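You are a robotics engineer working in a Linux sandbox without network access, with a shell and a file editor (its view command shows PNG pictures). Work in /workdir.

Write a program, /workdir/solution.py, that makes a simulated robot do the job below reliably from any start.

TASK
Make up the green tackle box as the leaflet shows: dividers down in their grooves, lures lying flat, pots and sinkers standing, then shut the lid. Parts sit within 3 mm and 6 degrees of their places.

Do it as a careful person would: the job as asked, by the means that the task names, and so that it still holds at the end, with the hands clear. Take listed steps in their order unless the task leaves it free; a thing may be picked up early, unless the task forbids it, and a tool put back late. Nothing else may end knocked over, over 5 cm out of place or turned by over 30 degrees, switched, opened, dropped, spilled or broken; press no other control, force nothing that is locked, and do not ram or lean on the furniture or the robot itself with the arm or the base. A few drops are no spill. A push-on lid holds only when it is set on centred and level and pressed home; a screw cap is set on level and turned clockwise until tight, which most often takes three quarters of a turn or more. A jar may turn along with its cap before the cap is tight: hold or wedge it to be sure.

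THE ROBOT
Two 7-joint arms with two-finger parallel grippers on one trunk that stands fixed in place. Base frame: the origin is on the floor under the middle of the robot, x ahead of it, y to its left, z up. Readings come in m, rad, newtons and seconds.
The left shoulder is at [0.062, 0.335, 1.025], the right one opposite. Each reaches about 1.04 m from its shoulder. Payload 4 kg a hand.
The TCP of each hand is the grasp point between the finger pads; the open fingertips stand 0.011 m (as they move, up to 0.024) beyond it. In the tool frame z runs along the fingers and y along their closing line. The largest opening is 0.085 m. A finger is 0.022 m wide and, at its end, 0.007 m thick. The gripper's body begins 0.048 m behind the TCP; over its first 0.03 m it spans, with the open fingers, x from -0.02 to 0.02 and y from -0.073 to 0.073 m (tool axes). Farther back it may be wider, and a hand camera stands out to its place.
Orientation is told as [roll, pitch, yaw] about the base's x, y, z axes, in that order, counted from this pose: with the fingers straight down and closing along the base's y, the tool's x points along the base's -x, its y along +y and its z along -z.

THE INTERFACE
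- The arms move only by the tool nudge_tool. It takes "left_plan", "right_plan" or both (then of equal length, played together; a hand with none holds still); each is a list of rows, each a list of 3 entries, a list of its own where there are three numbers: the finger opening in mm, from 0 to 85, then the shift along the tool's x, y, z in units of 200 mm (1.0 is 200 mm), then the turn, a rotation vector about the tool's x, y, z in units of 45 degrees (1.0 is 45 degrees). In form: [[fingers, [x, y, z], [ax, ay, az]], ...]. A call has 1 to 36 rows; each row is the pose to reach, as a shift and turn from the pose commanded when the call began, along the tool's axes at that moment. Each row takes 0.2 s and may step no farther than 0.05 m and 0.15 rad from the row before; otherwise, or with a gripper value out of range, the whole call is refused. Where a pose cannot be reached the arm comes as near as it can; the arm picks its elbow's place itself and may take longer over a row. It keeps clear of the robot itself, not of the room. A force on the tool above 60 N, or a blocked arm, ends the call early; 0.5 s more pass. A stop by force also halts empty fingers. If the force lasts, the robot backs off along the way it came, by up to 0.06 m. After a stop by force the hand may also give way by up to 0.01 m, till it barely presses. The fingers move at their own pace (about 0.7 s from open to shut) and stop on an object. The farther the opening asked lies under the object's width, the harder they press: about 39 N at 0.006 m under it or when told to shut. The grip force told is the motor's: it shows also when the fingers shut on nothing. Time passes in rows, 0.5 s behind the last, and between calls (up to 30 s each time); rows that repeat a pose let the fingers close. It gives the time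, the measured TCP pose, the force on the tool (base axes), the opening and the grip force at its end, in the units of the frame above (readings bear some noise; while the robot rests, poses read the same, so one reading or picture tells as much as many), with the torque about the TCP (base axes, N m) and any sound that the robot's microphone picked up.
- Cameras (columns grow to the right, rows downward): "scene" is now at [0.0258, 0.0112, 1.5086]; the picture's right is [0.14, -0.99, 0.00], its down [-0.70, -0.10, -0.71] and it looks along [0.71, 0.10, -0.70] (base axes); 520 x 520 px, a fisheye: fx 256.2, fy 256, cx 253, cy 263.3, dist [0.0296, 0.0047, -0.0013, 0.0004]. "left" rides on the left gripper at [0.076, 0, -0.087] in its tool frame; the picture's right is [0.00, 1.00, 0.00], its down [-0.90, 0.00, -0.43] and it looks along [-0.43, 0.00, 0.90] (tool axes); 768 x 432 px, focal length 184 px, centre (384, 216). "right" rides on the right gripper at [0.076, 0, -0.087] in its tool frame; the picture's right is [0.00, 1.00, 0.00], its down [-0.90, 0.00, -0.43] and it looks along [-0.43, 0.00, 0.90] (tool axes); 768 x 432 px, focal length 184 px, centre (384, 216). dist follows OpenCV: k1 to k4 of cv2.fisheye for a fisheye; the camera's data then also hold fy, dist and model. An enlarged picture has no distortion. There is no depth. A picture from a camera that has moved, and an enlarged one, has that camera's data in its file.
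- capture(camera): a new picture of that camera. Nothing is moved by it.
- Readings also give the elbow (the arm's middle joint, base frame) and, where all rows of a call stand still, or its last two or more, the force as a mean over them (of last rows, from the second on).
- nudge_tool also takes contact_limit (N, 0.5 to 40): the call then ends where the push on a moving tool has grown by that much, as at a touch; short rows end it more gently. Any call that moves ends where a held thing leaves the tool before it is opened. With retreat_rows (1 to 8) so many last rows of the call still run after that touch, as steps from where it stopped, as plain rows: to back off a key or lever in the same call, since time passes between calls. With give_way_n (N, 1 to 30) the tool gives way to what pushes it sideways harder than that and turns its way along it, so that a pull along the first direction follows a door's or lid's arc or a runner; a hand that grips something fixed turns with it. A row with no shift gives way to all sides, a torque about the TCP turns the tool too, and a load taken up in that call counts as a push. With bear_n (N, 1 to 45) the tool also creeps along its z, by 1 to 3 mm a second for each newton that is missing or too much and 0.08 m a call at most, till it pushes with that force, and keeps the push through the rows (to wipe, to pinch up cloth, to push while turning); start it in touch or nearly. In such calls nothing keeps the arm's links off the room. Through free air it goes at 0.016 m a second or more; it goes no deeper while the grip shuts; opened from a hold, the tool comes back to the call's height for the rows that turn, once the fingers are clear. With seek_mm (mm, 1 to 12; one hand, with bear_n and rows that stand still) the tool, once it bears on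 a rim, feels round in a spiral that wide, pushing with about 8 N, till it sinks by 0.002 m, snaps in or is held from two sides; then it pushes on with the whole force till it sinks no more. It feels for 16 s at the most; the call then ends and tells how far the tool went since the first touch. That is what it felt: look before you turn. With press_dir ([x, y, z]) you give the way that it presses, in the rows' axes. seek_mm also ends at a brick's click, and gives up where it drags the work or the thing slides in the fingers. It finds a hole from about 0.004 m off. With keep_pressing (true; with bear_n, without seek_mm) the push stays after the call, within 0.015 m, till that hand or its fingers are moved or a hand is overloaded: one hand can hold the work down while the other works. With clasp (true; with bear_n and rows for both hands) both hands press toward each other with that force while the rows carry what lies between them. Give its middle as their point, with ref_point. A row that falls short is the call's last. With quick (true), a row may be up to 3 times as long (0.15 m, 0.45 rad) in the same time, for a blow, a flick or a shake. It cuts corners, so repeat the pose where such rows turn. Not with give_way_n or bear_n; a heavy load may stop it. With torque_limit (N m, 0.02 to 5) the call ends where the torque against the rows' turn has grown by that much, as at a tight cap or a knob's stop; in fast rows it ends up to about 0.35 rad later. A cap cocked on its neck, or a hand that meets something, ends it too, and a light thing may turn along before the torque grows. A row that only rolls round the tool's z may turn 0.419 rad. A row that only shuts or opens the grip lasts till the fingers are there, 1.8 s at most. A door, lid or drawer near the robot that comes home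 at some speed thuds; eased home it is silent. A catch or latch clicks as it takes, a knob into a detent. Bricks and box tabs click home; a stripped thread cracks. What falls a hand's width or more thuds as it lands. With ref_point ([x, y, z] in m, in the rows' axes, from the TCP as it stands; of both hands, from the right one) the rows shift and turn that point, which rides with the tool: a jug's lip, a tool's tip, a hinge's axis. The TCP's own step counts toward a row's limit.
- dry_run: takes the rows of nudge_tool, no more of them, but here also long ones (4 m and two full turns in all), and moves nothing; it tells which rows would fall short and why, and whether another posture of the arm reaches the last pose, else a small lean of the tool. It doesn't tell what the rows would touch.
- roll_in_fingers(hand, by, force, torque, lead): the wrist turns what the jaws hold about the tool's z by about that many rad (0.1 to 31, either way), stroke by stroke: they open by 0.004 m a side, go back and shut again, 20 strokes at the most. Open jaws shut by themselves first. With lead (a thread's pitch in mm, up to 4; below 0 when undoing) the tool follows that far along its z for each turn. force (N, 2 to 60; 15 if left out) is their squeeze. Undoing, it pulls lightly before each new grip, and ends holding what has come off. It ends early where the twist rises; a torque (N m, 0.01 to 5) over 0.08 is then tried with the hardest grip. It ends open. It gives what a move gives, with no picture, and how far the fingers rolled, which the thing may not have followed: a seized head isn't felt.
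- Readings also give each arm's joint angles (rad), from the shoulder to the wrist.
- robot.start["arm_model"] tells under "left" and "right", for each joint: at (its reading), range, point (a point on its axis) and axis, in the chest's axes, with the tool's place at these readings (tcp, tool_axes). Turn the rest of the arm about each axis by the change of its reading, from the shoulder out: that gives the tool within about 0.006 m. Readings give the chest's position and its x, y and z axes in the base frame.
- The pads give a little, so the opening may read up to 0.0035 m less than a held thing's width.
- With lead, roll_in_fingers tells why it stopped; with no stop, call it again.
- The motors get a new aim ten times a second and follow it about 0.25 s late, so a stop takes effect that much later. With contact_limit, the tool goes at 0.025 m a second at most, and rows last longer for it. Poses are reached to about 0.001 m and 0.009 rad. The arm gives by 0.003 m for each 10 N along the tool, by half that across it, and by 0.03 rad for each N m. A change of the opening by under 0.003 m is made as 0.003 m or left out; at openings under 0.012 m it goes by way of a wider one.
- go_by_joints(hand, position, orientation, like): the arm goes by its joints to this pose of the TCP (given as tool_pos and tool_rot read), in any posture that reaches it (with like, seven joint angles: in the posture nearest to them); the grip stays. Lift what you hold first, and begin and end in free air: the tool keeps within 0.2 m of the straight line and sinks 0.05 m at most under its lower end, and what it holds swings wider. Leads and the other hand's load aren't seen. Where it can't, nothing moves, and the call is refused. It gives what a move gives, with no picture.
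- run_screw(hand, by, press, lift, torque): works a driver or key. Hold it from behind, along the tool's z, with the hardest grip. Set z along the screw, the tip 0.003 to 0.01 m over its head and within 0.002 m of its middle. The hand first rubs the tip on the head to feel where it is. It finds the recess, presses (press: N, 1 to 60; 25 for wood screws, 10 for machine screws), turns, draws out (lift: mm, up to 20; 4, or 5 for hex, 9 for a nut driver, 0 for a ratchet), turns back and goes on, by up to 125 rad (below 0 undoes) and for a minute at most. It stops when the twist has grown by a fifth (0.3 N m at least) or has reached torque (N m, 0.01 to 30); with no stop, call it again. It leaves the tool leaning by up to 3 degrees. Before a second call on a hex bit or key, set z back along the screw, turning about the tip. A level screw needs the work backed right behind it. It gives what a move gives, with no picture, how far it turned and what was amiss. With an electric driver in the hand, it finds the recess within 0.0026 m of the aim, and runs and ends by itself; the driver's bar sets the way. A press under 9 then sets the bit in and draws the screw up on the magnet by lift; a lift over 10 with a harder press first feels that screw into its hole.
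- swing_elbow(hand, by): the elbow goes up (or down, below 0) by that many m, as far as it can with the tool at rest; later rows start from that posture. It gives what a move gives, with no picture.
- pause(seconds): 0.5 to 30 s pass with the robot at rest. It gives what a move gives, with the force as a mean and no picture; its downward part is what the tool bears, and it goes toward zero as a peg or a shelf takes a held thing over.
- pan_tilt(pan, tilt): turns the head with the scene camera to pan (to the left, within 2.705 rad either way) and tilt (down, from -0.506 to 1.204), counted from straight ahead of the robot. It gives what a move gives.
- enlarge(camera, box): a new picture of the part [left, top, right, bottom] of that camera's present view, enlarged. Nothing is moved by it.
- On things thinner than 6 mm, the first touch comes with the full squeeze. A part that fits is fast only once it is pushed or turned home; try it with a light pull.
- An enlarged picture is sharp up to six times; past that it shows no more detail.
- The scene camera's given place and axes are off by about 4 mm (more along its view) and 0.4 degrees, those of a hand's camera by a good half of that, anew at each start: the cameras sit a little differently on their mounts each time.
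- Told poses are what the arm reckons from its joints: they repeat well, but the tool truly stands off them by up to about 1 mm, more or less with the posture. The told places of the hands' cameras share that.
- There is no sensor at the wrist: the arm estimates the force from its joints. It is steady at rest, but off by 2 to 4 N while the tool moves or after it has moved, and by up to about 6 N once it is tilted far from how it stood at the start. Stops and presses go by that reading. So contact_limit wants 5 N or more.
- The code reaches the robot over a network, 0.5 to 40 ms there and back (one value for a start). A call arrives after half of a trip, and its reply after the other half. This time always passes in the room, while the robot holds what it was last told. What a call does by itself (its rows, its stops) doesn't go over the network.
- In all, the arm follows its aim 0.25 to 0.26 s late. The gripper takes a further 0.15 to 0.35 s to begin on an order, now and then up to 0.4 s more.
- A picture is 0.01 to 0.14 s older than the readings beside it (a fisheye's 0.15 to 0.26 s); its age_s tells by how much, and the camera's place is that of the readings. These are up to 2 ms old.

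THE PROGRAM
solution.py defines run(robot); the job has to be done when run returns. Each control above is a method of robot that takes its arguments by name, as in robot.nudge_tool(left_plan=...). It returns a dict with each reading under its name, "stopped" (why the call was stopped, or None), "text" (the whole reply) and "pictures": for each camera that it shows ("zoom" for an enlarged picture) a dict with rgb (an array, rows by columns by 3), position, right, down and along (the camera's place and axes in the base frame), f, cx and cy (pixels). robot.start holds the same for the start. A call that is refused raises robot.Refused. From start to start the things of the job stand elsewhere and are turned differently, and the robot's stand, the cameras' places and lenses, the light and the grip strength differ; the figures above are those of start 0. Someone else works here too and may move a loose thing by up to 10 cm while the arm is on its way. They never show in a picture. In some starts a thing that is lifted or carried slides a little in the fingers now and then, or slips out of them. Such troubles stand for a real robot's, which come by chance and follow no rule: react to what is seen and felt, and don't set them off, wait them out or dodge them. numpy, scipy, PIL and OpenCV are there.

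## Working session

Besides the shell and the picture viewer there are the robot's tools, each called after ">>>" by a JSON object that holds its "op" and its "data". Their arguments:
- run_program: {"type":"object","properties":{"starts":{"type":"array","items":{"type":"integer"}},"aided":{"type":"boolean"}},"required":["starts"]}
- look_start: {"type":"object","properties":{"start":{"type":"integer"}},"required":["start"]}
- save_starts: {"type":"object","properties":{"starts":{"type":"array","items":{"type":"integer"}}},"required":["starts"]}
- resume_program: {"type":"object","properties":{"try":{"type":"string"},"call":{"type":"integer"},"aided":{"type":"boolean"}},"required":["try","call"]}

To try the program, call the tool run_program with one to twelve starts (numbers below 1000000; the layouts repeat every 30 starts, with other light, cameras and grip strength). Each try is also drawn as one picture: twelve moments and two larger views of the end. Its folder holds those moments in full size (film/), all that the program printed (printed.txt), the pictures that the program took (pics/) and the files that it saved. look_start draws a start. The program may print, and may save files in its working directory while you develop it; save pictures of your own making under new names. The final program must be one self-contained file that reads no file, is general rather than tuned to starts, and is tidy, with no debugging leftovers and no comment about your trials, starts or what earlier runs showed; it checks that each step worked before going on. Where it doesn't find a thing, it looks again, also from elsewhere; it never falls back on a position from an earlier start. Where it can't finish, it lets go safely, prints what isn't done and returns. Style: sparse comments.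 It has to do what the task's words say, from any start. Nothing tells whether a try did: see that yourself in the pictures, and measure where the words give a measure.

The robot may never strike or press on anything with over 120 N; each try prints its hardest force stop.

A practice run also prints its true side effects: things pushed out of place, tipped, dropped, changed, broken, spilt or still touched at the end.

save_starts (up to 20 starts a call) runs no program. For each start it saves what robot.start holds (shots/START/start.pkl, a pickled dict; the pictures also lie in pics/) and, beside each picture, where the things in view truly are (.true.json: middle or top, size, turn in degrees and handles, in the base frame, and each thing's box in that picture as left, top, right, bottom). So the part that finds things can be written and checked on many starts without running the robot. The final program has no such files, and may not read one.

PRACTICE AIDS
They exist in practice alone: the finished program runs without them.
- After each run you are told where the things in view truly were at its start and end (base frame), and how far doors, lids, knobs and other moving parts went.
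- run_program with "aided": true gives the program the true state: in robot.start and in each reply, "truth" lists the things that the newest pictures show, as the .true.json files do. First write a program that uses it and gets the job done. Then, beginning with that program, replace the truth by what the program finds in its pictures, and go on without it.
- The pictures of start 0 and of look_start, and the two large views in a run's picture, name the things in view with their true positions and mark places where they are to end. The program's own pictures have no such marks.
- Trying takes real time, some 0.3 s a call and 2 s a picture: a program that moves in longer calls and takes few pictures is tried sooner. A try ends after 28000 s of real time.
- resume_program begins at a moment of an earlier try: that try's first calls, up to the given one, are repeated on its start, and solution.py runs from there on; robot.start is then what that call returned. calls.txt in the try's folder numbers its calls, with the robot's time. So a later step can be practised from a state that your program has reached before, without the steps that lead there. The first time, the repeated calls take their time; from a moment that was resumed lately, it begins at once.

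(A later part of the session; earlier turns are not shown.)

```bash
cd /workdir; cat src/c_see.py src/cc_find.py
```

```text
# ---------------------------------------------------------------- pictures

class View:
    """A picture without distortion, and the camera that took it."""

    def __init__(self, picture, camera=None, blockers=()):
        self.rgb, self.blockers = picture["rgb"], np.reshape(blockers, (-1, 16))
        self.f, self.centre = picture["f"], np.array([picture["cx"], picture["cy"]]) - 0.5
        if camera is None:
            camera = pose(picture["position"], np.array([picture[k] for k in ("right", "down", "along")]).T)
        self.camera = camera
        self.log = cv2.GaussianBlur(np.log(self.rgb.astype(np.float32) + 12), (0, 0), 0.8)

    @property
    def eye(self):
        return self.camera[:3, 3]

    def project(self, points):
        local = (points - self.eye) @ self.camera[:3, :3]
        return self.centre + self.f * local[..., :2] / np.maximum(local[..., 2:], 1e-3)

    def inside(self, pixels, border=2):
        return ((pixels > border) & (pixels < np.array(self.rgb.shape[1::-1]) - 1 - border)).all(-1)

    def sample(self, pixels):
        return cv2.remap(self.log, pixels.astype(np.float32), None, cv2.INTER_LINEAR,
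                         borderMode=cv2.BORDER_REPLICATE)


class Map:
    """Pictures laid out flat on a level plane, in logarithmic colours; rows run along x."""

    STEP = 1.25 * MM

    def __init__(self, views, z, low=(0.12, -0.62), high=(1.0, 0.70)):
        self.low, self.z = np.array(low), z
        xs, ys = (np.arange(a, b, self.STEP) for a, b in zip(low, high))
        self.points = grid(xs, ys, [z]).reshape(len(xs), len(ys), 3)
        self.log = np.zeros(self.points.shape, np.float32)
        total = np.zeros(self.points.shape[:2], np.float32)
        for view in views:
            pixels = view.project(self.points)
            edge = np.minimum(pixels, np.array(view.rgb.shape[1::-1]) - 1 - pixels).min(2)
            weight = np.clip(edge / 30, 0, 1) ** 2
            self.log += view.sample(pixels) * weight[..., None]
            total += weight
        self.seen = total > 0.005
        self.log /= np.maximum(total, 1e-6)[..., None]

    def place(self, index):
        return self.low + np.asarray(index) * self.STEP

    def index(self, place):
        return (np.asarray(place)[..., :2] - self.low) / self.STEP


def outline(T, shape, view, blockers=(), spacing=5.0):
    """Visible points on the outlines of a shape's convex pieces, their outward normals and cues."""
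    found = []
    for cloud, cue in shape:
        points = apply(T, cloud)
        pixels = view.project(points)
        ring = cv2.convexHull(pixels.astype(np.float32), returnPoints=False)[:, 0]
        ring = np.append(ring, ring[0])
        sides = np.diff(pixels[ring], axis=0)
        length = np.concatenate([[0], np.cumsum(np.linalg.norm(sides, axis=1))])
        count = int(np.clip(length[-1] / spacing, 16, 120))
        at = np.interp((np.arange(count) + 0.5) / count * length[-1], length, np.arange(len(ring)))
        k, part = np.minimum(at.astype(int), len(sides) - 1), at[:, None] % 1
        found.append(np.hstack([points[ring[k]] * (1 - part) + points[ring[k + 1]] * part,
                                unit(sides[k, ::-1] * [1, -1]), np.tile(cue, (count, 1))]))
    found = np.vstack(found)
    found = found[view.inside(view.project(found[:, :3]))]
    own = [placed(T, DIVIDER.body)] if shape is DIVIDER.shape else []
    found = found[~hidden(view.eye, found[:, :3], np.vstack([view.blockers, *blockers, *own]))]
    return found[:, :3], found[:, 3:5], found[:, 5:]


def edge_profiles(T, sights, moves, blockers, span):
    """Edge strength across the outline, and how far each move carries each outline point (pixels)."""
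    parts = []
    for view, shape in sights:
        points, normals, cues = outline(T, shape, view, blockers)
        pixels = view.project(points)
        steps = moves[:, None, :3] + np.cross(moves[:, None, 3:], points - T[:3, 3])
        J = ((view.project(points + 1e-3 * steps) - pixels) * normals).sum(2).T * 1e3
        parts.append((view, pixels, normals, cues, J))
    J = np.vstack([part[4] for part in parts])
    if len(J) < 8:
        return None, None
    half = int(min(np.linalg.norm(J, axis=1).max() * span * 1.3, 150)) + 6
    across = np.arange(-half - 1, half + 2)
    strengths = []
    for view, pixels, normals, cues, _ in parts:
        if len(pixels):
            colours = view.sample(pixels[:, None] + normals[:, None] * across[:, None])
            drop = colours[:, :-2] - colours[:, 2:]
            strengths.append(np.where(cues.any(1)[:, None], (drop * cues[:, None]).sum(2), np.abs(drop).mean(2)))
    return np.vstack(strengths), J


def fit(T, sights, moves, blockers=()):
    """Moves T, within about one of each of the moves, until each (view, shape) of sights agrees.

    A move is a shift and a turn about T's origin. Returns the pose and the share of its outline seen.
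    """
    moves, random = np.array(moves, float), np.random.default_rng(0)
    total = np.zeros(len(moves))
    for span in (1.0, 0.25, 0, 0, 0):
        strength, J = edge_profiles(T, sights, moves, blockers, span)
        if strength is None:
            return T, 0.0
        half, rows = strength.shape[1] // 2, np.arange(len(J))
        crest = strength >= ndimage.maximum_filter1d(strength, 3)
        score = np.maximum(strength - 0.015, 0) * crest
        score = score / (score + 0.04)
        if span:
            best, radius = np.zeros((1, len(moves))), span
            pace = np.median(np.linalg.norm(J, axis=1))
            while radius == span or radius * pace > 1.5:
                near = ndimage.maximum_filter1d(score, 2 * int(max(1, radius * pace / 7)) + 1)
                tries = best[random.integers(len(best), size=1500)]
                tries += radius * random.uniform(-1, 1, tries.shape)
                lines = best[0] + np.kron(np.eye(len(moves)), np.linspace(-span, span, 61)[:, None])
                tries = np.vstack([best, tries, lines])
                columns = np.clip(np.rint(tries @ J.T).astype(int) + half, 0, 2 * half)
                value = near[rows, columns].mean(1) - 0.01 * ((total + tries) ** 2).sum(1)
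                best, radius = tries[np.argsort(-value)[:12]], radius / 2.5
            step = best[0]
        else:
            at = half - 3 + np.argmax(score[:, half - 3:half + 4] * np.hanning(13)[3:10], axis=1)
            before, here, after = (strength[rows, at + k] for k in (-1, 0, 1))
            miss = at - half + np.clip((after - before) / np.maximum(4 * here - 2 * before - 2 * after, 1e-6), -0.5, 0.5)
            weight = score[rows, at] / (1 + (miss / 1.2) ** 2)
            step = np.linalg.solve((J.T * weight) @ J + 4 * np.eye(len(moves)), (J.T * weight) @ miss - 4 * total)
        total += step
        twist = step @ moves
        T = pose(T[:3, 3] + twist[:3], turn(twist[3:]) @ T[:3, :3])
    return T, float((score[rows, at] / (1 + (miss / 2.5) ** 4)).mean())


def shifts(size, *directions):
    return [np.concatenate([d * size, np.zeros(3)]) for d in directions]


def turns(size, *axes):
    return [np.concatenate([np.zeros(3), a * size]) for a in axes]


# ---------------------------------------------------------------- finding things

def patches(mask, least, most):
    """Middle, long axis' heading and cells of each patch whose area lies between so many square mm."""
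    labels, _ = ndimage.label(mask)
    found = []
    for number, window in enumerate(ndimage.find_objects(labels), 1):
        cells = np.argwhere(labels[window] == number) + [window[0].start, window[1].start]
        if least <= len(cells) * (Map.STEP / MM) ** 2 <= most:
            axis = np.linalg.eigh(np.cov(cells.T))[1][:, 1]
            found.append((cells.mean(0), np.arctan2(axis[1], axis[0]), cells))
    return found


def tidied(mask, close=0, opened=0):
    """The mask with gaps closed, then thin parts removed; sizes in mm."""
    mask = mask.astype(np.uint8)
    for operation, size in ((cv2.MORPH_CLOSE, close), (cv2.MORPH_OPEN, opened)):
        size = 2 * int(size * MM / Map.STEP / 2) + 1
        mask = cv2.morphologyEx(mask, operation, cv2.getStructuringElement(cv2.MORPH_ELLIPSE, (size, size)))
    return mask > 0


class Colours:
    """Lightness, chroma and hue of a picture, told against the table's own grey."""

    def __init__(self, colours, window=25):
        self.light = colours.mean(2)
        red, yellow = colours[..., 0] - colours[..., 1:].mean(2), 0.866 * (colours[..., 1] - colours[..., 2])
        self.chroma, self.hue = np.hypot(red, yellow), np.arctan2(yellow, red) / DEG
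        small = np.clip(128 + 100 * self.light[::2, ::2], 0, 255).astype(np.uint8)
        self.local = self.light - (cv2.resize(cv2.medianBlur(small, window), self.light.shape[::-1]) - 128.0) / 100

    def coloured(self, low, high, least):
        return ((self.hue - low) % 360 < high - low) & (self.chroma > least)

    def evidence(self, kind):
        if kind is SINKER:
            return (self.local < -0.13) & (self.chroma < 0.25)
        if kind is POPPER:
            return (self.local > 0.2) & (self.chroma < 0.14) & (self.light > 0.25) | self.coloured(*RED.hue, 0.3)
        if kind is DIVIDER:
            return self.coloured(*kind.hue, 0.1) & (self.chroma < 0.45) & (self.light > 0.1)
        return self.coloured(*kind.hue, 0.2 if kind.round else 0.3)


class Scan(Map, Colours):
    """A map of the table top, on which what has been found is covered."""

    def __init__(self, views):
        Map.__init__(self, views, TABLE, (0.12, -0.76), (1.0, 0.70))
        self.views, self.eye, self.free = views, views[0].eye, self.seen.copy()
        middle = self.seen & (np.abs(self.points[..., 0] - 0.52) < 0.13) & (np.abs(self.points[..., 1] + 0.05) < 0.45)
        Colours.__init__(self, self.log - np.median(self.log[middle], axis=0))

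    def shadow(self, points, grow=0):
        """The cells that a convex body hides from the camera."""
        drop = np.maximum(self.eye[2] - points[:, 2:], 0.02)
        cells = self.index(self.eye + (points - self.eye) * (self.eye[2] - self.z) / drop)
        ring = cv2.convexHull(np.rint(cells[:, ::-1]).astype(np.int32))
        mask = cv2.fillConvexPoly(np.zeros(self.seen.shape, np.uint8), ring, 1)
        return cv2.polylines(mask, [ring], True, 1, 1 + int(2 * grow * MM / self.STEP)) > 0

    def cover(self, blocks, grow):
        for b in blocks:
            self.free &= ~self.shadow(ends(b), grow)

    def lifted(self, index, height):
        """The place of something that high which shows at this cell."""
        place = self.place(index)
        return place + (self.eye[:2] - place) * height / (self.eye[2] - self.z)

    def best_view(self, place):
        return min(self.views, key=lambda v: np.abs(v.project(place) / v.rgb.shape[1::-1] - 0.5).max())

    def sights(self, T, shape):
        return [(self.best_view(T[:3, 3]), shape)]

    def table_edges(self):
        """The x of the table's front edge and the y of the wall at its left."""
        light = cv2.GaussianBlur(self.light, (0, 0), 1)
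        (i0, j0), (i1, j1) = self.index([[0.47, -0.45], [0.62, 0.42]]).astype(int)
        ahead = np.quantile(light[4:i0, j0:j1] - light[:i0 - 4, j0:j1], 0.3, axis=1)
        beside = np.quantile(light[i0:i1, j1:], 0.3, axis=0)
        front = np.flatnonzero(ahead > 0.45 * ahead.max()).max(initial=0)
        wall = np.append(np.flatnonzero(beside > 0.2), len(beside))[0]
        return self.place((front + 2, j1 + wall))

    def cards(self):
        """Poses of the two leaflets that stand on the table, each at the middle of its foot."""
        light = cv2.GaussianBlur(self.light, (0, 0), 1)
        behind = np.roll(light, -3, 0)
        plain = (self.chroma < 0.14) & (light < 0.25) & (np.abs(self.local) < 0.25)
        foot = np.clip((behind - np.roll(light, 2, 0) - 0.03) / 0.1, 0, 1) * (behind > 0.03)
        foot *= np.roll(ndimage.uniform_filter1d(plain.astype(np.float32), 16, axis=0), 12, 0) ** 2
        foot = np.where(self.seen, ndimage.maximum_filter1d(foot, 3, axis=0) * self.free, 0.3).astype(np.float32)
        foot[:int(self.index([0.55, 0])[0])] = 0
        width, slopes, scores = int(CARD_SIZE[0] * MM / self.STEP), np.arange(-0.24, 0.24, 0.008), []
        window = np.concatenate([np.full(40, -0.25 / 40), np.full(width, 1 / width), np.full(40, -0.25 / 40)])
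        for slope in slopes:
            lean = np.float32([[1, 0, 0], [slope, 1, -slope * foot.shape[1] / 2]])
            level = cv2.warpAffine(foot, lean, foot.shape[::-1], flags=cv2.INTER_LINEAR | cv2.WARP_INVERSE_MAP)
            scores.append(cv2.filter2D(level, -1, window[None], borderType=cv2.BORDER_CONSTANT)[::2, ::4])
        scores, found = np.array(scores), []
        while len(found) < 2 and scores.max() > 0.25:
            k, row, column = np.array(np.unravel_index(scores.argmax(), scores.shape)) * [1, 2, 4]
            scores[:, :, max(0, (column - width) // 4):(column + width) // 4] = 0
            T = flat_pose(*self.place((row + slopes[k] * (column - foot.shape[1] / 2), column)), -np.arctan(slopes[k]))
            found.append(fit(T, [(view, CARD_SHAPE) for view in self.views],
                             shifts(6 * MM, X) + shifts(40 * MM, T[:3, 1]) + turns(1.5 * DEG, Z))[0])
        return found

    def box(self, before):
        """Pose and lid angle of the box, looked for also where it was before; None for both if it isn't seen."""
        green, guesses, found = self.coloured(100, 150, 0.11) & self.free, [] if before is None else [before], []
        for gaps in (12, 36):
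            for _, _, cells in patches(tidied(green, gaps, 30), 15000, 80000):
                middle, sides, angle = cv2.minAreaRect(cells.astype(np.float32))
                guesses += [flat_pose(*self.lifted(middle, 17 * MM), (angle + 90 * quarter) * DEG)
                            for quarter in ((0, 2) if sides[0] > sides[1] else (1, 3))]
        for T in guesses:
            T, quality = fit(T, [(view, BOX_SHAPE) for view in self.views], shifts(22 * MM, X, Y) + turns(9 * DEG, Z))
            opened, seen = find_lid(T, self.views, np.array([3, 95, 107, 119, 131, 143]) * DEG)
            found.append((quality + seen, T, opened))
        quality, T, opened = max(found, key=lambda f: f[0], default=(0, None, None))
        return (T, opened) if quality > 0.6 else (None, None)

    def rack(self):
        """The rack's pose, or None."""
        wood = tidied(self.coloured(5, 65, 0.15) & self.free, 12, 16)
        found = [(None, 0.3)]
        for middle, heading, cells in patches(wood, 4000, 20000):
            T = flat_pose(*self.lifted(middle, 12 * MM), heading)
            found.append(fit(T, self.sights(T, RACK_SHAPE), shifts(25 * MM, T[:3, 0]) + shifts(12 * MM, T[:3, 1])
                             + turns(8 * DEG, Z)))
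        return max(found, key=lambda f: f[1])[0]

    def things(self, kind, count, doubts=()):
        """The likeliest things of a kind; each is then covered, so that it isn't found twice."""
        marked = self.evidence(kind) & self.free
        least, most, opened = {"divider": (600, 2600, 9), "lure": (200, 2600, 5), "pot": (50, 1300, 2.5),
                               "sinker": (50, 900, 5)}[kind.form]
        found = []
        for middle, heading, cells in patches(tidied(marked, 5, opened), least, most) if count else ():
            poses = [] if kind is DIVIDER else [flat_pose(*self.lifted(middle, kind.height * 0.6), heading + a)
                                                 for a in ((0,) if kind.round else (0, np.pi))]
            if kind.fallen is not None:
                poses += [flat_pose(*self.lifted(middle, kind.width / 2 * MM), heading + a * DEG) @ kind.fallen
                          for a in (range(0, 360, 90) if kind.round else (90,))]
            tried = []
            for T in poses:
                thing = Thing(kind, T)
                thing.T, thing.quality = refit(thing, [self.best_view(thing.place)], 12 * MM, 25 * DEG)
                inside = self.shadow(apply(thing.T, kind.shape[0][0]))
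                overlap = (marked & inside).sum() / max((inside & self.free).sum(), 0.4 * inside.sum(), len(cells))
                thing.quality *= min(1, 0.35 + overlap) * (1 if thing.upright or not kind.round else 0.85)
                tried.append(thing)
            found.append(max(tried, key=lambda thing: thing.quality))
        kept = []
        for thing in sorted(found, key=lambda thing: -thing.quality):
            others = [other.place for other in kept] + [other.place for other in doubts if other.kind is kind]
            if len(kept) < count and thing.quality > 0.25 and all(np.linalg.norm(thing.place - p) > 0.02 for p in others):
                kept.append(thing)
                self.free &= ~self.shadow(apply(thing.T, kind.cloud), 5)
        return kept


def refit(thing, views, reach, spin, blockers=(), rise=0):
    """Fits a thing that rests on something level; where that fits badly, from starts all round as well."""
    kind, T = thing.kind, thing.T
    across = unit(T[:3, 1] * [1, 1, 0] + 1e-6 * Y)
    sights = [(view, kind.shape) for view in views]

    def attempt(T, along):
        moves = shifts(along, np.cross(across, Z)) + shifts(min(reach, 0.01), across) + (shifts(rise, Z) if rise else [])
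        return fit(T, sights, moves + ([] if kind.round and thing.upright else turns(spin, Z)), blockers)

    found = [attempt(T, min(reach, 0.01))]
    if reach > 0.015 and found[0][1] < 0.72:
        found += [attempt(shifted(T, way * distance), 7 * MM) for distance, step in ((0.5 * reach, 60), (0.9 * reach, 36))
                  for way in spun(pose(), step)[:, :3, 0]]
    T, quality = max(found, key=lambda f: f[1])
    if kind.form == "lure" and reach > 0.01 and quality < 0.72:
        found += [attempt(start, 0.028) for start in spun(T, 180)]
    return max(found, key=lambda f: f[1])


def share_in_view(thing, views, blockers):
    seen, whole = (sum(len(outline(thing.T, thing.kind.shape, view, b)[0]) for view in views) for b in (blockers, ()))
    return seen / max(whole, 1)


def find_roll(lure, view):
    """How far a lure is rolled about its length, told by its eye; None if the eye doesn't show."""
    kind, rolls = lure.kind, np.arange(-70, 70, 0.5) * DEG
    eye = lathe([(0.5, 0), (2.05, 0)]) + [0.355 * np.ptp(kind.cloud[:, 0]), 0.7 * MM, 0.41 * kind.height]
    eyes = eye + np.outer(np.arange(-4.5, 4.6, 0.25), X)[:, None] * MM
    pixels = view.project(apply(lure.T, eyes @ turn(-np.outer(rolls, X))[:, None] + kind.middle))
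    colours = view.sample(pixels.reshape(-1, len(eye), 2)) @ np.float32([0.6, 0.6, -0.2])
    pupil, ring = colours[:, :36], colours[:, 36:]
    score = (ring.mean(1) - ring.std(1) - pupil.mean(1) - pupil.std(1)).reshape(len(rolls), -1).max(1)
    weight = np.maximum(score - 0.75 * score.max(), 0) * (np.abs(rolls - rolls[score.argmax()]) < 8 * DEG)
    return np.average(rolls, weights=weight) if score.max() > 0.2 else None


def find_lid(box, views, angles):
    """The lid's angle, and the share of its outline seen there."""
    T, quality = max((fit(lid_pose(box, angle), [(view, LID_SHAPE) for view in views],
                          turns(7 * DEG, box[:3, 0]) + shifts(MM, X, Y)) for angle in angles), key=lambda f: f[1])
    local = inverse(box) @ T
    return np.arctan2(local[1, 2], local[1, 1]), quality
```

```bash
cd /workdir; cat src/cd_stray.py src/d_rig.py
```

```text
# ---------------------------------------------------------------- finding what has fallen

class Sight:
    """A hand's view at half size, with the depth of everything that is known to be in it."""

    def __init__(self, view, world):
        self.view, self.log, self.marks = view, view.log[::2, ::2], []
        size = self.log.shape[:2]
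        pixels = grid(*map(np.arange, size))[:, ::-1].reshape(size + (2,)) * 2
        self.rays = np.dstack([(pixels - view.centre) / view.f, np.ones(size)]) @ view.camera[:3, :3].T
        lid = lid_pose(world.box, world.lid)
        table, box, rack = map(self.render, (world.floors()[:1], placed(world.box, BOX_BODY), world.rack_body()))
        covers = [placed(thing.T, thing.kind.body) for thing in world.things()] + [view.blockers, placed(lid, LID_OPAQUE)]
        cover = ndimage.minimum_filter(self.render(np.vstack(covers + [placed(card, CARD_BODY[0]) for card in world.cards])), 5)
        self.depth = np.min([table, box, rack, cover], axis=0)
        self.covered = cover <= self.depth
        self.in_box, self.on_rack = box < 9, ndimage.binary_dilation(rack < 9, iterations=2)
        self.veiled = self.render(placed(lid, LID_BODY)) < self.depth
        self.bare = ~(self.covered | self.in_box | self.on_rack | self.veiled)

    def render(self, blocks):
        depth = np.full(self.rays.shape[:2], 9, np.float32)
        for b in blocks:
            pixels = np.clip(self.view.project(ends(b)) / 2, 0, 1000).astype(int)
            window = np.s_[pixels[:, 1].min():pixels[:, 1].max() + 2, pixels[:, 0].min():pixels[:, 0].max() + 2]
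            rays = self.rays[window]
            depth[window] = np.minimum(depth[window], depths(self.view.eye, rays.reshape(-1, 3), b[None]).reshape(rays.shape[:2]))
        return depth

    def evidence(self, kind, grey):
        """One mask for each of the kind's patterns."""
        c, wide = Colours(self.log - grey, int(self.view.f / 22) * 2 + 1), int(self.view.f / 130) + 1
        green = c.chroma * np.cos((c.hue - 150) * DEG)
        dull = green < (0.4 * np.median(green[self.in_box]) if self.in_box.any() else 0)
        metal = (ndimage.binary_erosion(self.in_box) & dull
                 | ~ndimage.binary_dilation(self.in_box, iterations=2 * wide) & (np.abs(c.local) > 0.15)) & (c.chroma < 0.13)
        tan = c.coloured(38, 80, 0.1) & (c.chroma < 0.55)
        if kind is SINKER:
            brass = c.coloured(0, 65, 0.14)
            large = ndimage.binary_dilation(ndimage.binary_erosion(brass, iterations=wide), iterations=2 * wide)
            return [metal, ndimage.binary_dilation(brass & ~large)]
        if kind is DIVIDER:
            return [tan]
        if kind is POPPER:
            return [(c.light > 0.2) & (c.local > 0.08) & (c.chroma < 0.16), ndimage.binary_fill_holes(c.coloured(*RED.hue, 0.25))]
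        vivid = ndimage.binary_fill_holes(c.coloured(*kind.hue, np.where(self.veiled, 0.15, 0.3 if kind.round else 0.45)))
        return [vivid] + {RED: [c.coloured(60, 110, 0.1) & (c.local > 0.15)], YELLOW: [metal], BLUE: [tan]}.get(kind, [])

    def mark(self, kind, grey):
        """Maps how much each pixel speaks for a kind, or against it. Glare tells nothing."""
        doubtful = self.covered | self.on_rack & (kind in (CRANK, YELLOW))
        glare = self.log.min(2) > np.log(180)
        for marked in map(ndimage.binary_closing, self.evidence(kind, grey)):
            inward = ndimage.distance_transform_edt(marked) - ndimage.distance_transform_edt(~marked)
            marks = np.clip(0.2 + inward * 200 / self.view.f, glare - 1.0, np.where(doubtful, 0.1, 1))
            self.marks.append(marks.astype(np.float32))

    def votes(self, points, pattern=0):
        """The marks at points (sets, points, 3), and which of the points nothing known hides."""
        pixels = (self.view.project(points) / 2).astype(np.float32)
        depth = cv2.remap(self.depth, pixels, None, cv2.INTER_NEAREST)
        seen = ((points - self.view.eye) @ self.view.camera[:3, 2] < depth + MM) & (depth > 0)
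        return cv2.remap(self.marks[pattern], pixels, None, cv2.INTER_LINEAR), seen


@functools.cache
def skin(kind, count=200):
    """Points spread evenly over a part, their normals, and the area of each in square mm."""
    hull, random = ConvexHull(kind.cloud), np.random.default_rng(0)
    triangles = kind.cloud[hull.simplices]
    areas = np.linalg.norm(np.cross(*(triangles[:, 1:] - triangles[:, :1]).transpose(1, 0, 2)), axis=1)
    chosen = random.choice(len(areas), 30 * count, p=areas / areas.sum())
    points, normals = (random.dirichlet([1, 1, 1], len(chosen))[:, None] @ triangles[chosen])[:, 0], hull.equations[chosen, :3]
    raised, spread, gaps = points + 3 * MM * normals, [], np.full(len(points), np.inf)
    for _ in range(count):
        spread.append(gaps.argmax())
        gaps = np.minimum(gaps, np.linalg.norm(raised - raised[spread[-1]], axis=1))
    return points[spread], normals[spread], hull.area / MM ** 2 / count


def patterns(kind):
    """The pieces of skin that show each of a part's colours."""
    points, normals, area = skin(kind)
    x, _, z = points.T / MM
    groups = [(x < 20, 1), (x > 22, 1)] if kind is POPPER else [(z > 19, 1), (z < 19, 0.3)] if kind.form == "pot" else [(z > -1, 1)]
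    ring = (np.tile(25 * MM * Z, (6, 1)), np.vstack([np.eye(3), -np.eye(3)]), 25)
    return [(points[group], normals[group], area * weight) for group, weight in groups] + [ring] * (kind is SINKER)


def support(kind, poses, sights, fixed):
    """The area by which the pictures speak for each pose, and its share of all that would show.

    A pose that floats or sticks in something counts less. A sinker's sides mirror the box, and don't count.
    """
    total, whole, turned = 0, 1, poses[:, :3, :3].transpose(0, 2, 1)
    for number, (points, normals, area) in enumerate(patterns(kind)):
        points, normals = points @ turned + poses[:, None, :3, 3], normals @ turned
        for sight in sights:
            marks, seen = sight.votes(points, number)
            toward = unit(sight.view.eye - poses[:, :3, 3])[..., None]
            shown = area * seen * np.maximum(normals @ toward, 0)[..., 0]
            if kind is SINKER and not number:
                shown *= (normals @ (toward + Z[:, None]))[..., 0] > 1.2
            total, whole = total + (marks * shown).sum(1), whole + shown.sum(1)
    gaps = outside(skin(kind)[0][:60] @ turned + poses[:, None, :3, 3], fixed).min(2, initial=0.03) / MM
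    total -= whole * (0.03 * np.maximum(-gaps - 0.5, 0).sum(1).clip(0, 25) + 0.04 * np.maximum(gaps.min(1) - 3, 0))
    return total / len(sights), total / whole


def climb(kind, poses, sights, fixed, free, random):
    """The best supported pose near any of the poses; unless it is free, it only moves on the level."""
    for size in (7, 4.5, 3, 2, 1.3, 0.8):
        best = poses[np.argsort(-support(kind, poses, sights, fixed)[0])[:16]]
        poses = best[random.integers(len(best), size=400)] @ pose(kind.middle)
        steps = size * MM * random.normal(size=(400, 6)) * random.uniform(size=(400, 1)) * [1, 1, free, free, free, 1]
        poses[:, :3, :3] = turn(steps[:, 3:] / np.linalg.norm(kind.cloud[0] - kind.middle)) @ poses[:, :3, :3]
        poses[:, :3, 3] += steps[:, :3]
        poses = np.vstack([best, poses @ pose(-kind.middle)])
    return poses[support(kind, poses, sights, fixed)[0].argmax()]


def clumps(sights, place, reach):
    """Groups of points round a place at which the pictures agree on one of the colours; the largest of each."""
    axes = [np.arange(-reach, reach, 3 * MM)] * 2 + [np.arange(2, 62, 3) * MM]
    points = (grid(*axes) + [*place[:2], TABLE]).reshape(len(axes[0]), -1, 3)
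    for pattern, most in zip(range(len(sights[0].marks)), (4, 2)):
        votes = np.array([marks * seen for marks, seen in (sight.votes(points, pattern) for sight in sights)])
        agreed = (votes > 0.5).sum(0) - (votes < -0.5).sum(0) >= 2
        labels = ndimage.label(agreed.reshape([len(axis) for axis in axes]), np.ones((3, 3, 3)))[0].reshape(agreed.shape)
        sizes = np.bincount(labels[agreed], minlength=1)
        yield from (points[labels == label] for label in np.argsort(-sizes)[:most] if sizes[label] >= 4)


def scattered(kind, clump, rest, floor, random):
    """Many poses in a clump: at rest on the floor, or, with no rest given, lying anyhow."""
    spots = clump[random.integers(len(clump), size=1500)] + random.normal(size=(1500, 3)) * 5 * MM
    poses = np.tile(np.eye(4), (len(spots), 1, 1))
    if rest is None:
        poses[:, :3, :3], poses[:, :3, 3] = Rotation.random(len(spots), random).as_matrix(), spots
        return poses @ pose(-kind.middle)
    poses[:, :3, :3], poses[:, :3, 3] = turn(np.outer(random.uniform(0, 7, len(spots)), Z)), spots * [1, 1, 0] + floor * Z
    return poses @ rest


def polish(kind, T, views, screens):
    """Fits the outline of a thing that lies anyhow, from a pose that is nearly right."""
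    axes = T[:3, {"divider": [0, 1, 2], "lure": [1, 2]}.get(kind.form, [0, 1])].T
    swings = [np.concatenate([np.cross(axis, -T[:3, :3] @ kind.middle), axis]) * 6 * DEG for axis in axes]
    return fit(T, [(view, kind.shape) for view in views], shifts(2 * MM, X, Y, Z) + swings, screens)


def readings(kind, clump, sights, world):
    """The ways in which a part may lie in a clump, each with the price of believing it."""
    middle, random = clump.mean(0), np.random.default_rng(0)
    views, screens, floor = [sight.view for sight in sights], [world.screens()], world.floor_under(middle)
    fixed = np.vstack([world.floors(), world.parts()])
    fixed = fixed[outside(middle, fixed) < (0.03 if kind.round else 0.06)]
    for rest, price in kind.rests + [(None, 0.1 if kind is DIVIDER else 0.17)]:
        free = rest is None
        T = climb(kind, scattered(kind, clump, rest, floor, random), sights, fixed, free, random)
        trials = [T] if support(kind, T[None], sights, fixed)[1] > 0.1 else []
        if trials and kind is not DIVIDER and (kind.form == "lure" or abs(T[2, 2]) < 0.9):
            length, centre = T[:3, 2 if kind.round else 0], pose(apply(T, kind.middle))
            about = pose(rot=turn(np.pi * (unit(Z - length * length[2]) if free else Z)))
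            trials.append(climb(kind, (centre @ about @ inverse(centre) @ T)[None], sights, fixed, free, random))
        for T in trials:
            T, quality = polish(kind, T, views, screens) if free else refit(Thing(kind, T), views, 2.5 * MM, 8 * DEG, screens)
            area, share = np.ravel(support(kind, T[None], sights, fixed))
            thing = Thing(kind, levelled(kind, T), quality, True)
            needless = free and kind is not DIVIDER and any(
                abs(thing.place[2] - floor - other.place[2]) < 4.5 * MM and abs(thing.tilt - other.tilt) < 16 * DEG
                for other in (Thing(kind, rest) for rest, _ in kind.rests))
            if quality > 0.42 and share > 0.12 and area > (35 if kind.round else 110):
                yield thing, area, price + 0.2 * needless - 0.4 * share


def levelled(kind, T):
    """A lure's outline hardly tells its roll, so it is taken to lie as flat as it can."""
    rolls = [turn(X * a * DEG) for a in range(0, 360, 3)] * (kind.form == "lure")
    return max([T] + [T @ pose(kind.middle, R) @ pose(-kind.middle) for R in rolls], key=lambda T: T[2, 2])


def righted(divider, views, screens):
    """A divider's pose or the flipped one: whichever has the cut corners where the pictures show them."""
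    def shown(T):
        T, _ = fit(T, [(view, DIVIDER.shape) for view in views], shifts(MM, X, Y, Z) + turns(2 * DEG, X, Y, Z), screens)
        return fit(T, [(view, DIVIDER.shape[2:]) for view in views], shifts(0.02 * MM, X), screens)[1]

    return max(divider.T, divider.T @ DIVIDER.flip, key=shown)


def locate(kind, views, place, reach, world):
    """The parts of a kind that may lie near a place, in whatever way they have fallen; the likeliest first."""
    sights, found = [Sight(view, world) for view in views], []
    grey = np.median(np.vstack([sight.log[sight.bare] for sight in sights] + [sights[0].log[0]]), axis=0)
    for sight in sights:
        sight.mark(kind, grey)
    for clump in clumps(sights, place, reach):
        found += readings(kind, clump, sights, world)

    def belief(thing, area, price):
        return thing.quality - price + 0.6 * area / max(a for other, a, _ in found if np.linalg.norm(other.place - thing.place) < 0.03)

    return [thing for thing, _, _ in sorted(found, key=lambda f: -belief(*f))]


# ---------------------------------------------------------------- the robot

class Trouble(Exception):
    """A step didn't go as planned."""


class Blocked(Trouble):
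    """The arm can't get to a posture."""


def finger_lines(opening):
    """Sharp edges of both fingers, in the tool's frame."""
    lines = np.array([[(11, 1.6, -33), (11, 1.6, -6)], [(11, 6.7, -32), (11, 6.7, -14)],
                      [(-11, 0.1, -28), (-11, 0.1, -7)], [(7.5, 9.2, -6.7), (7.5, 11, -6.7)],
                      [(11, 0.6, -3), (11, 6, -3)]]) + [0, opening / 2, tip_depth(opening)]
    return [(line * [1, s, 1] * MM, ANY) for s in (-1, 1) for line in lines]


class Rig:
    """Moves the arms and takes pictures."""

    def __init__(self, robot):
        self.robot, self.now = robot, robot.start
        self.chains = {hand: Chain(robot.start, hand) for hand in HANDS}
        self.asked = {hand: min(85.0, self.width(hand)) for hand in HANDS}
        self.mounts = {hand: inverse(self.tool(hand)) @ View(robot.start["pictures"][hand]).camera for hand in HANDS}
        self.head = None

    def tool(self, hand):
        return pose(self.now[hand + "_tool_pos"],
                    Rotation.from_euler("xyz", self.now[hand + "_tool_rot"]).as_matrix() @ DOWN)

    def joints(self, hand):
        return np.array(self.now[hand + "_joint angles"])

    def width(self, hand):
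        return self.now[hand + "_width"] / MM

    def follow(self, hand, poses, touch=None):
        """One row for each pose; tells whether it ended at a touch of so many newtons."""
        steps = inverse(self.tool(hand)) @ np.array(poses)
        rows = [[float(self.asked[hand]), (step[:3, 3] / 0.2).tolist(),
                 (Rotation.from_matrix(step[:3, :3]).as_rotvec() / (45 * DEG)).tolist()] for step in steps]
        try:
            self.now = self.robot.nudge_tool(**{hand + "_plan": rows}, **({"contact_limit": touch} if touch else {}))
        except self.robot.Refused as refusal:
            raise Trouble(str(refusal))
        stopped = self.now["stopped"]
        if stopped and not (touch and "as was asked" in stopped):
            raise Trouble(stopped)
        return bool(stopped)

    def slide(self, hand, T, stride=0.02, touch=None):
        start = self.tool(hand)
        way, spin = T[:3, 3] - start[:3, 3], Rotation.from_matrix(T[:3, :3] @ start[:3, :3].T).as_rotvec()
        rows = int(min(36, 1 + max(np.linalg.norm(way) / stride, np.linalg.norm(spin) / 0.12)))
        return self.follow(hand, [pose(start[:3, 3] + way * s, turn(spin * s) @ start[:3, :3])
                                  for s in np.arange(1, rows + 1) / rows], touch)

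    def nudge(self, hand, by, stride=0.02, touch=None):
        return self.slide(hand, shifted(self.tool(hand), by), stride, touch)

    def approach(self, hand, T, stride=0.02):
        if self.slide(hand, T, stride, touch=10) or np.linalg.norm(self.now[hand + "_force"]) > 14:
            raise Trouble("something is in the fingers' way")

    def settle(self, hand, T, within=0.3 * MM):
        """Goes to T and works off what friction in the joints leaves over."""
        for _ in range(5):
            miss = apply(self.tool(hand), Z * 0.024) - apply(T, Z * 0.024)
            if np.linalg.norm(miss * [1, 1, 0.5]) < within and apart(self.tool(hand), T)[1] < 0.5 * DEG:
                return
            self.approach(hand, T)
        if apart(self.tool(hand), T)[0] > 2 * MM:
            raise Trouble("the arm falls short")

    def grip(self, hand, opening):
        self.asked[hand] = min(opening, 85)
        self.follow(hand, [self.tool(hand)])
        return self.width(hand)

    def swing(self, hand, q, halvings=3):
        T = self.chains[hand].forward(q)[0][0]
        try:
            self.now = self.robot.go_by_joints(
                hand=hand, position=T[:3, 3].tolist(), like=q.tolist(),
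                orientation=Rotation.from_matrix(T[:3, :3] @ DOWN).as_euler("xyz").tolist())
        except self.robot.Refused as refusal:
            if not halvings:
                raise Blocked(str(refusal))
            for stop in ((self.joints(hand) + q) / 2, q):
                self.swing(hand, stop, halvings - 1)
        if self.now["stopped"]:
            raise Blocked(self.now["stopped"])

    def look(self, hand, points):
        """The hand camera's picture of the part of its view that holds the points."""
        camera = self.tool(hand) @ self.mounts[hand]
        local = apply(inverse(camera), points)
        size = np.array([768, 432])
        pixels = np.clip(size / 2 + 183.5 * local[:, :2] / np.maximum(local[:, 2:], 0.01), 0, size)
        half = size * np.clip((np.ptp(pixels, axis=0) / size).max() / 2, 1 / 12, 0.49)
        middle = np.clip((pixels.min(0) + pixels.max(0)) / 2, half, size - half)
        reply = self.robot.enlarge(camera=hand, box=np.rint([middle - half, middle + half]).astype(int).ravel().tolist())
        return View(reply["pictures"]["zoom"], camera, placed(self.tool(hand), gripper(self.width(hand))))

    def calibrate(self, hand):
        """Finds how the hand's camera sits on its mount, from where it sees the fingers."""
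        sights, mount = [], self.mounts[hand]
        for opening in (85, 20):
            width = self.grip(hand, opening)
            view = self.look(hand, apply(self.tool(hand), corners((-11, 11), (-width / 2 - 22, width / 2 + 22), (-20, 30))))
            view.camera, view.blockers = mount, view.blockers[:0]
            sights.append((view, finger_lines(width)))
        moves = shifts(7 * MM, mount[:3, 0], mount[:3, 1]) + shifts(12 * MM, mount[:3, 2])
        T, _ = fit(pose(), sights, moves)
        T, quality = fit(T, sights, [move / 5 for move in moves] + turns(0.1 * DEG, X, Y) + turns(0.4 * DEG, Z))
        if quality > 0.5:
            self.mounts[hand] = inverse(T) @ mount
        return quality > 0.5

    def overlook(self, place, half):
        """The scene camera's picture of what lies round a place."""
        if self.head is None:
            self.now = self.robot.pan_tilt(pan=0.0, tilt=0.9)
            self.head = self.robot.capture(camera="scene")["pictures"]["scene"]
        head = self.head
        x, y, z = (np.dot(place - head["position"], head[k]) for k in ("right", "down", "along"))
        angle = np.arctan2(np.hypot(x, y), z)
        middle = [head["cx"], head["cy"]] + unit(np.array([x, y])) * head["f"] * angle * (1 + head["dist"][0] * angle ** 2)
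        box = np.clip(np.rint([middle - half, middle + half]), 0, len(head["rgb"]))
        return View(self.robot.enlarge(camera="scene", box=box.astype(int).ravel().tolist())["pictures"]["zoom"])
```

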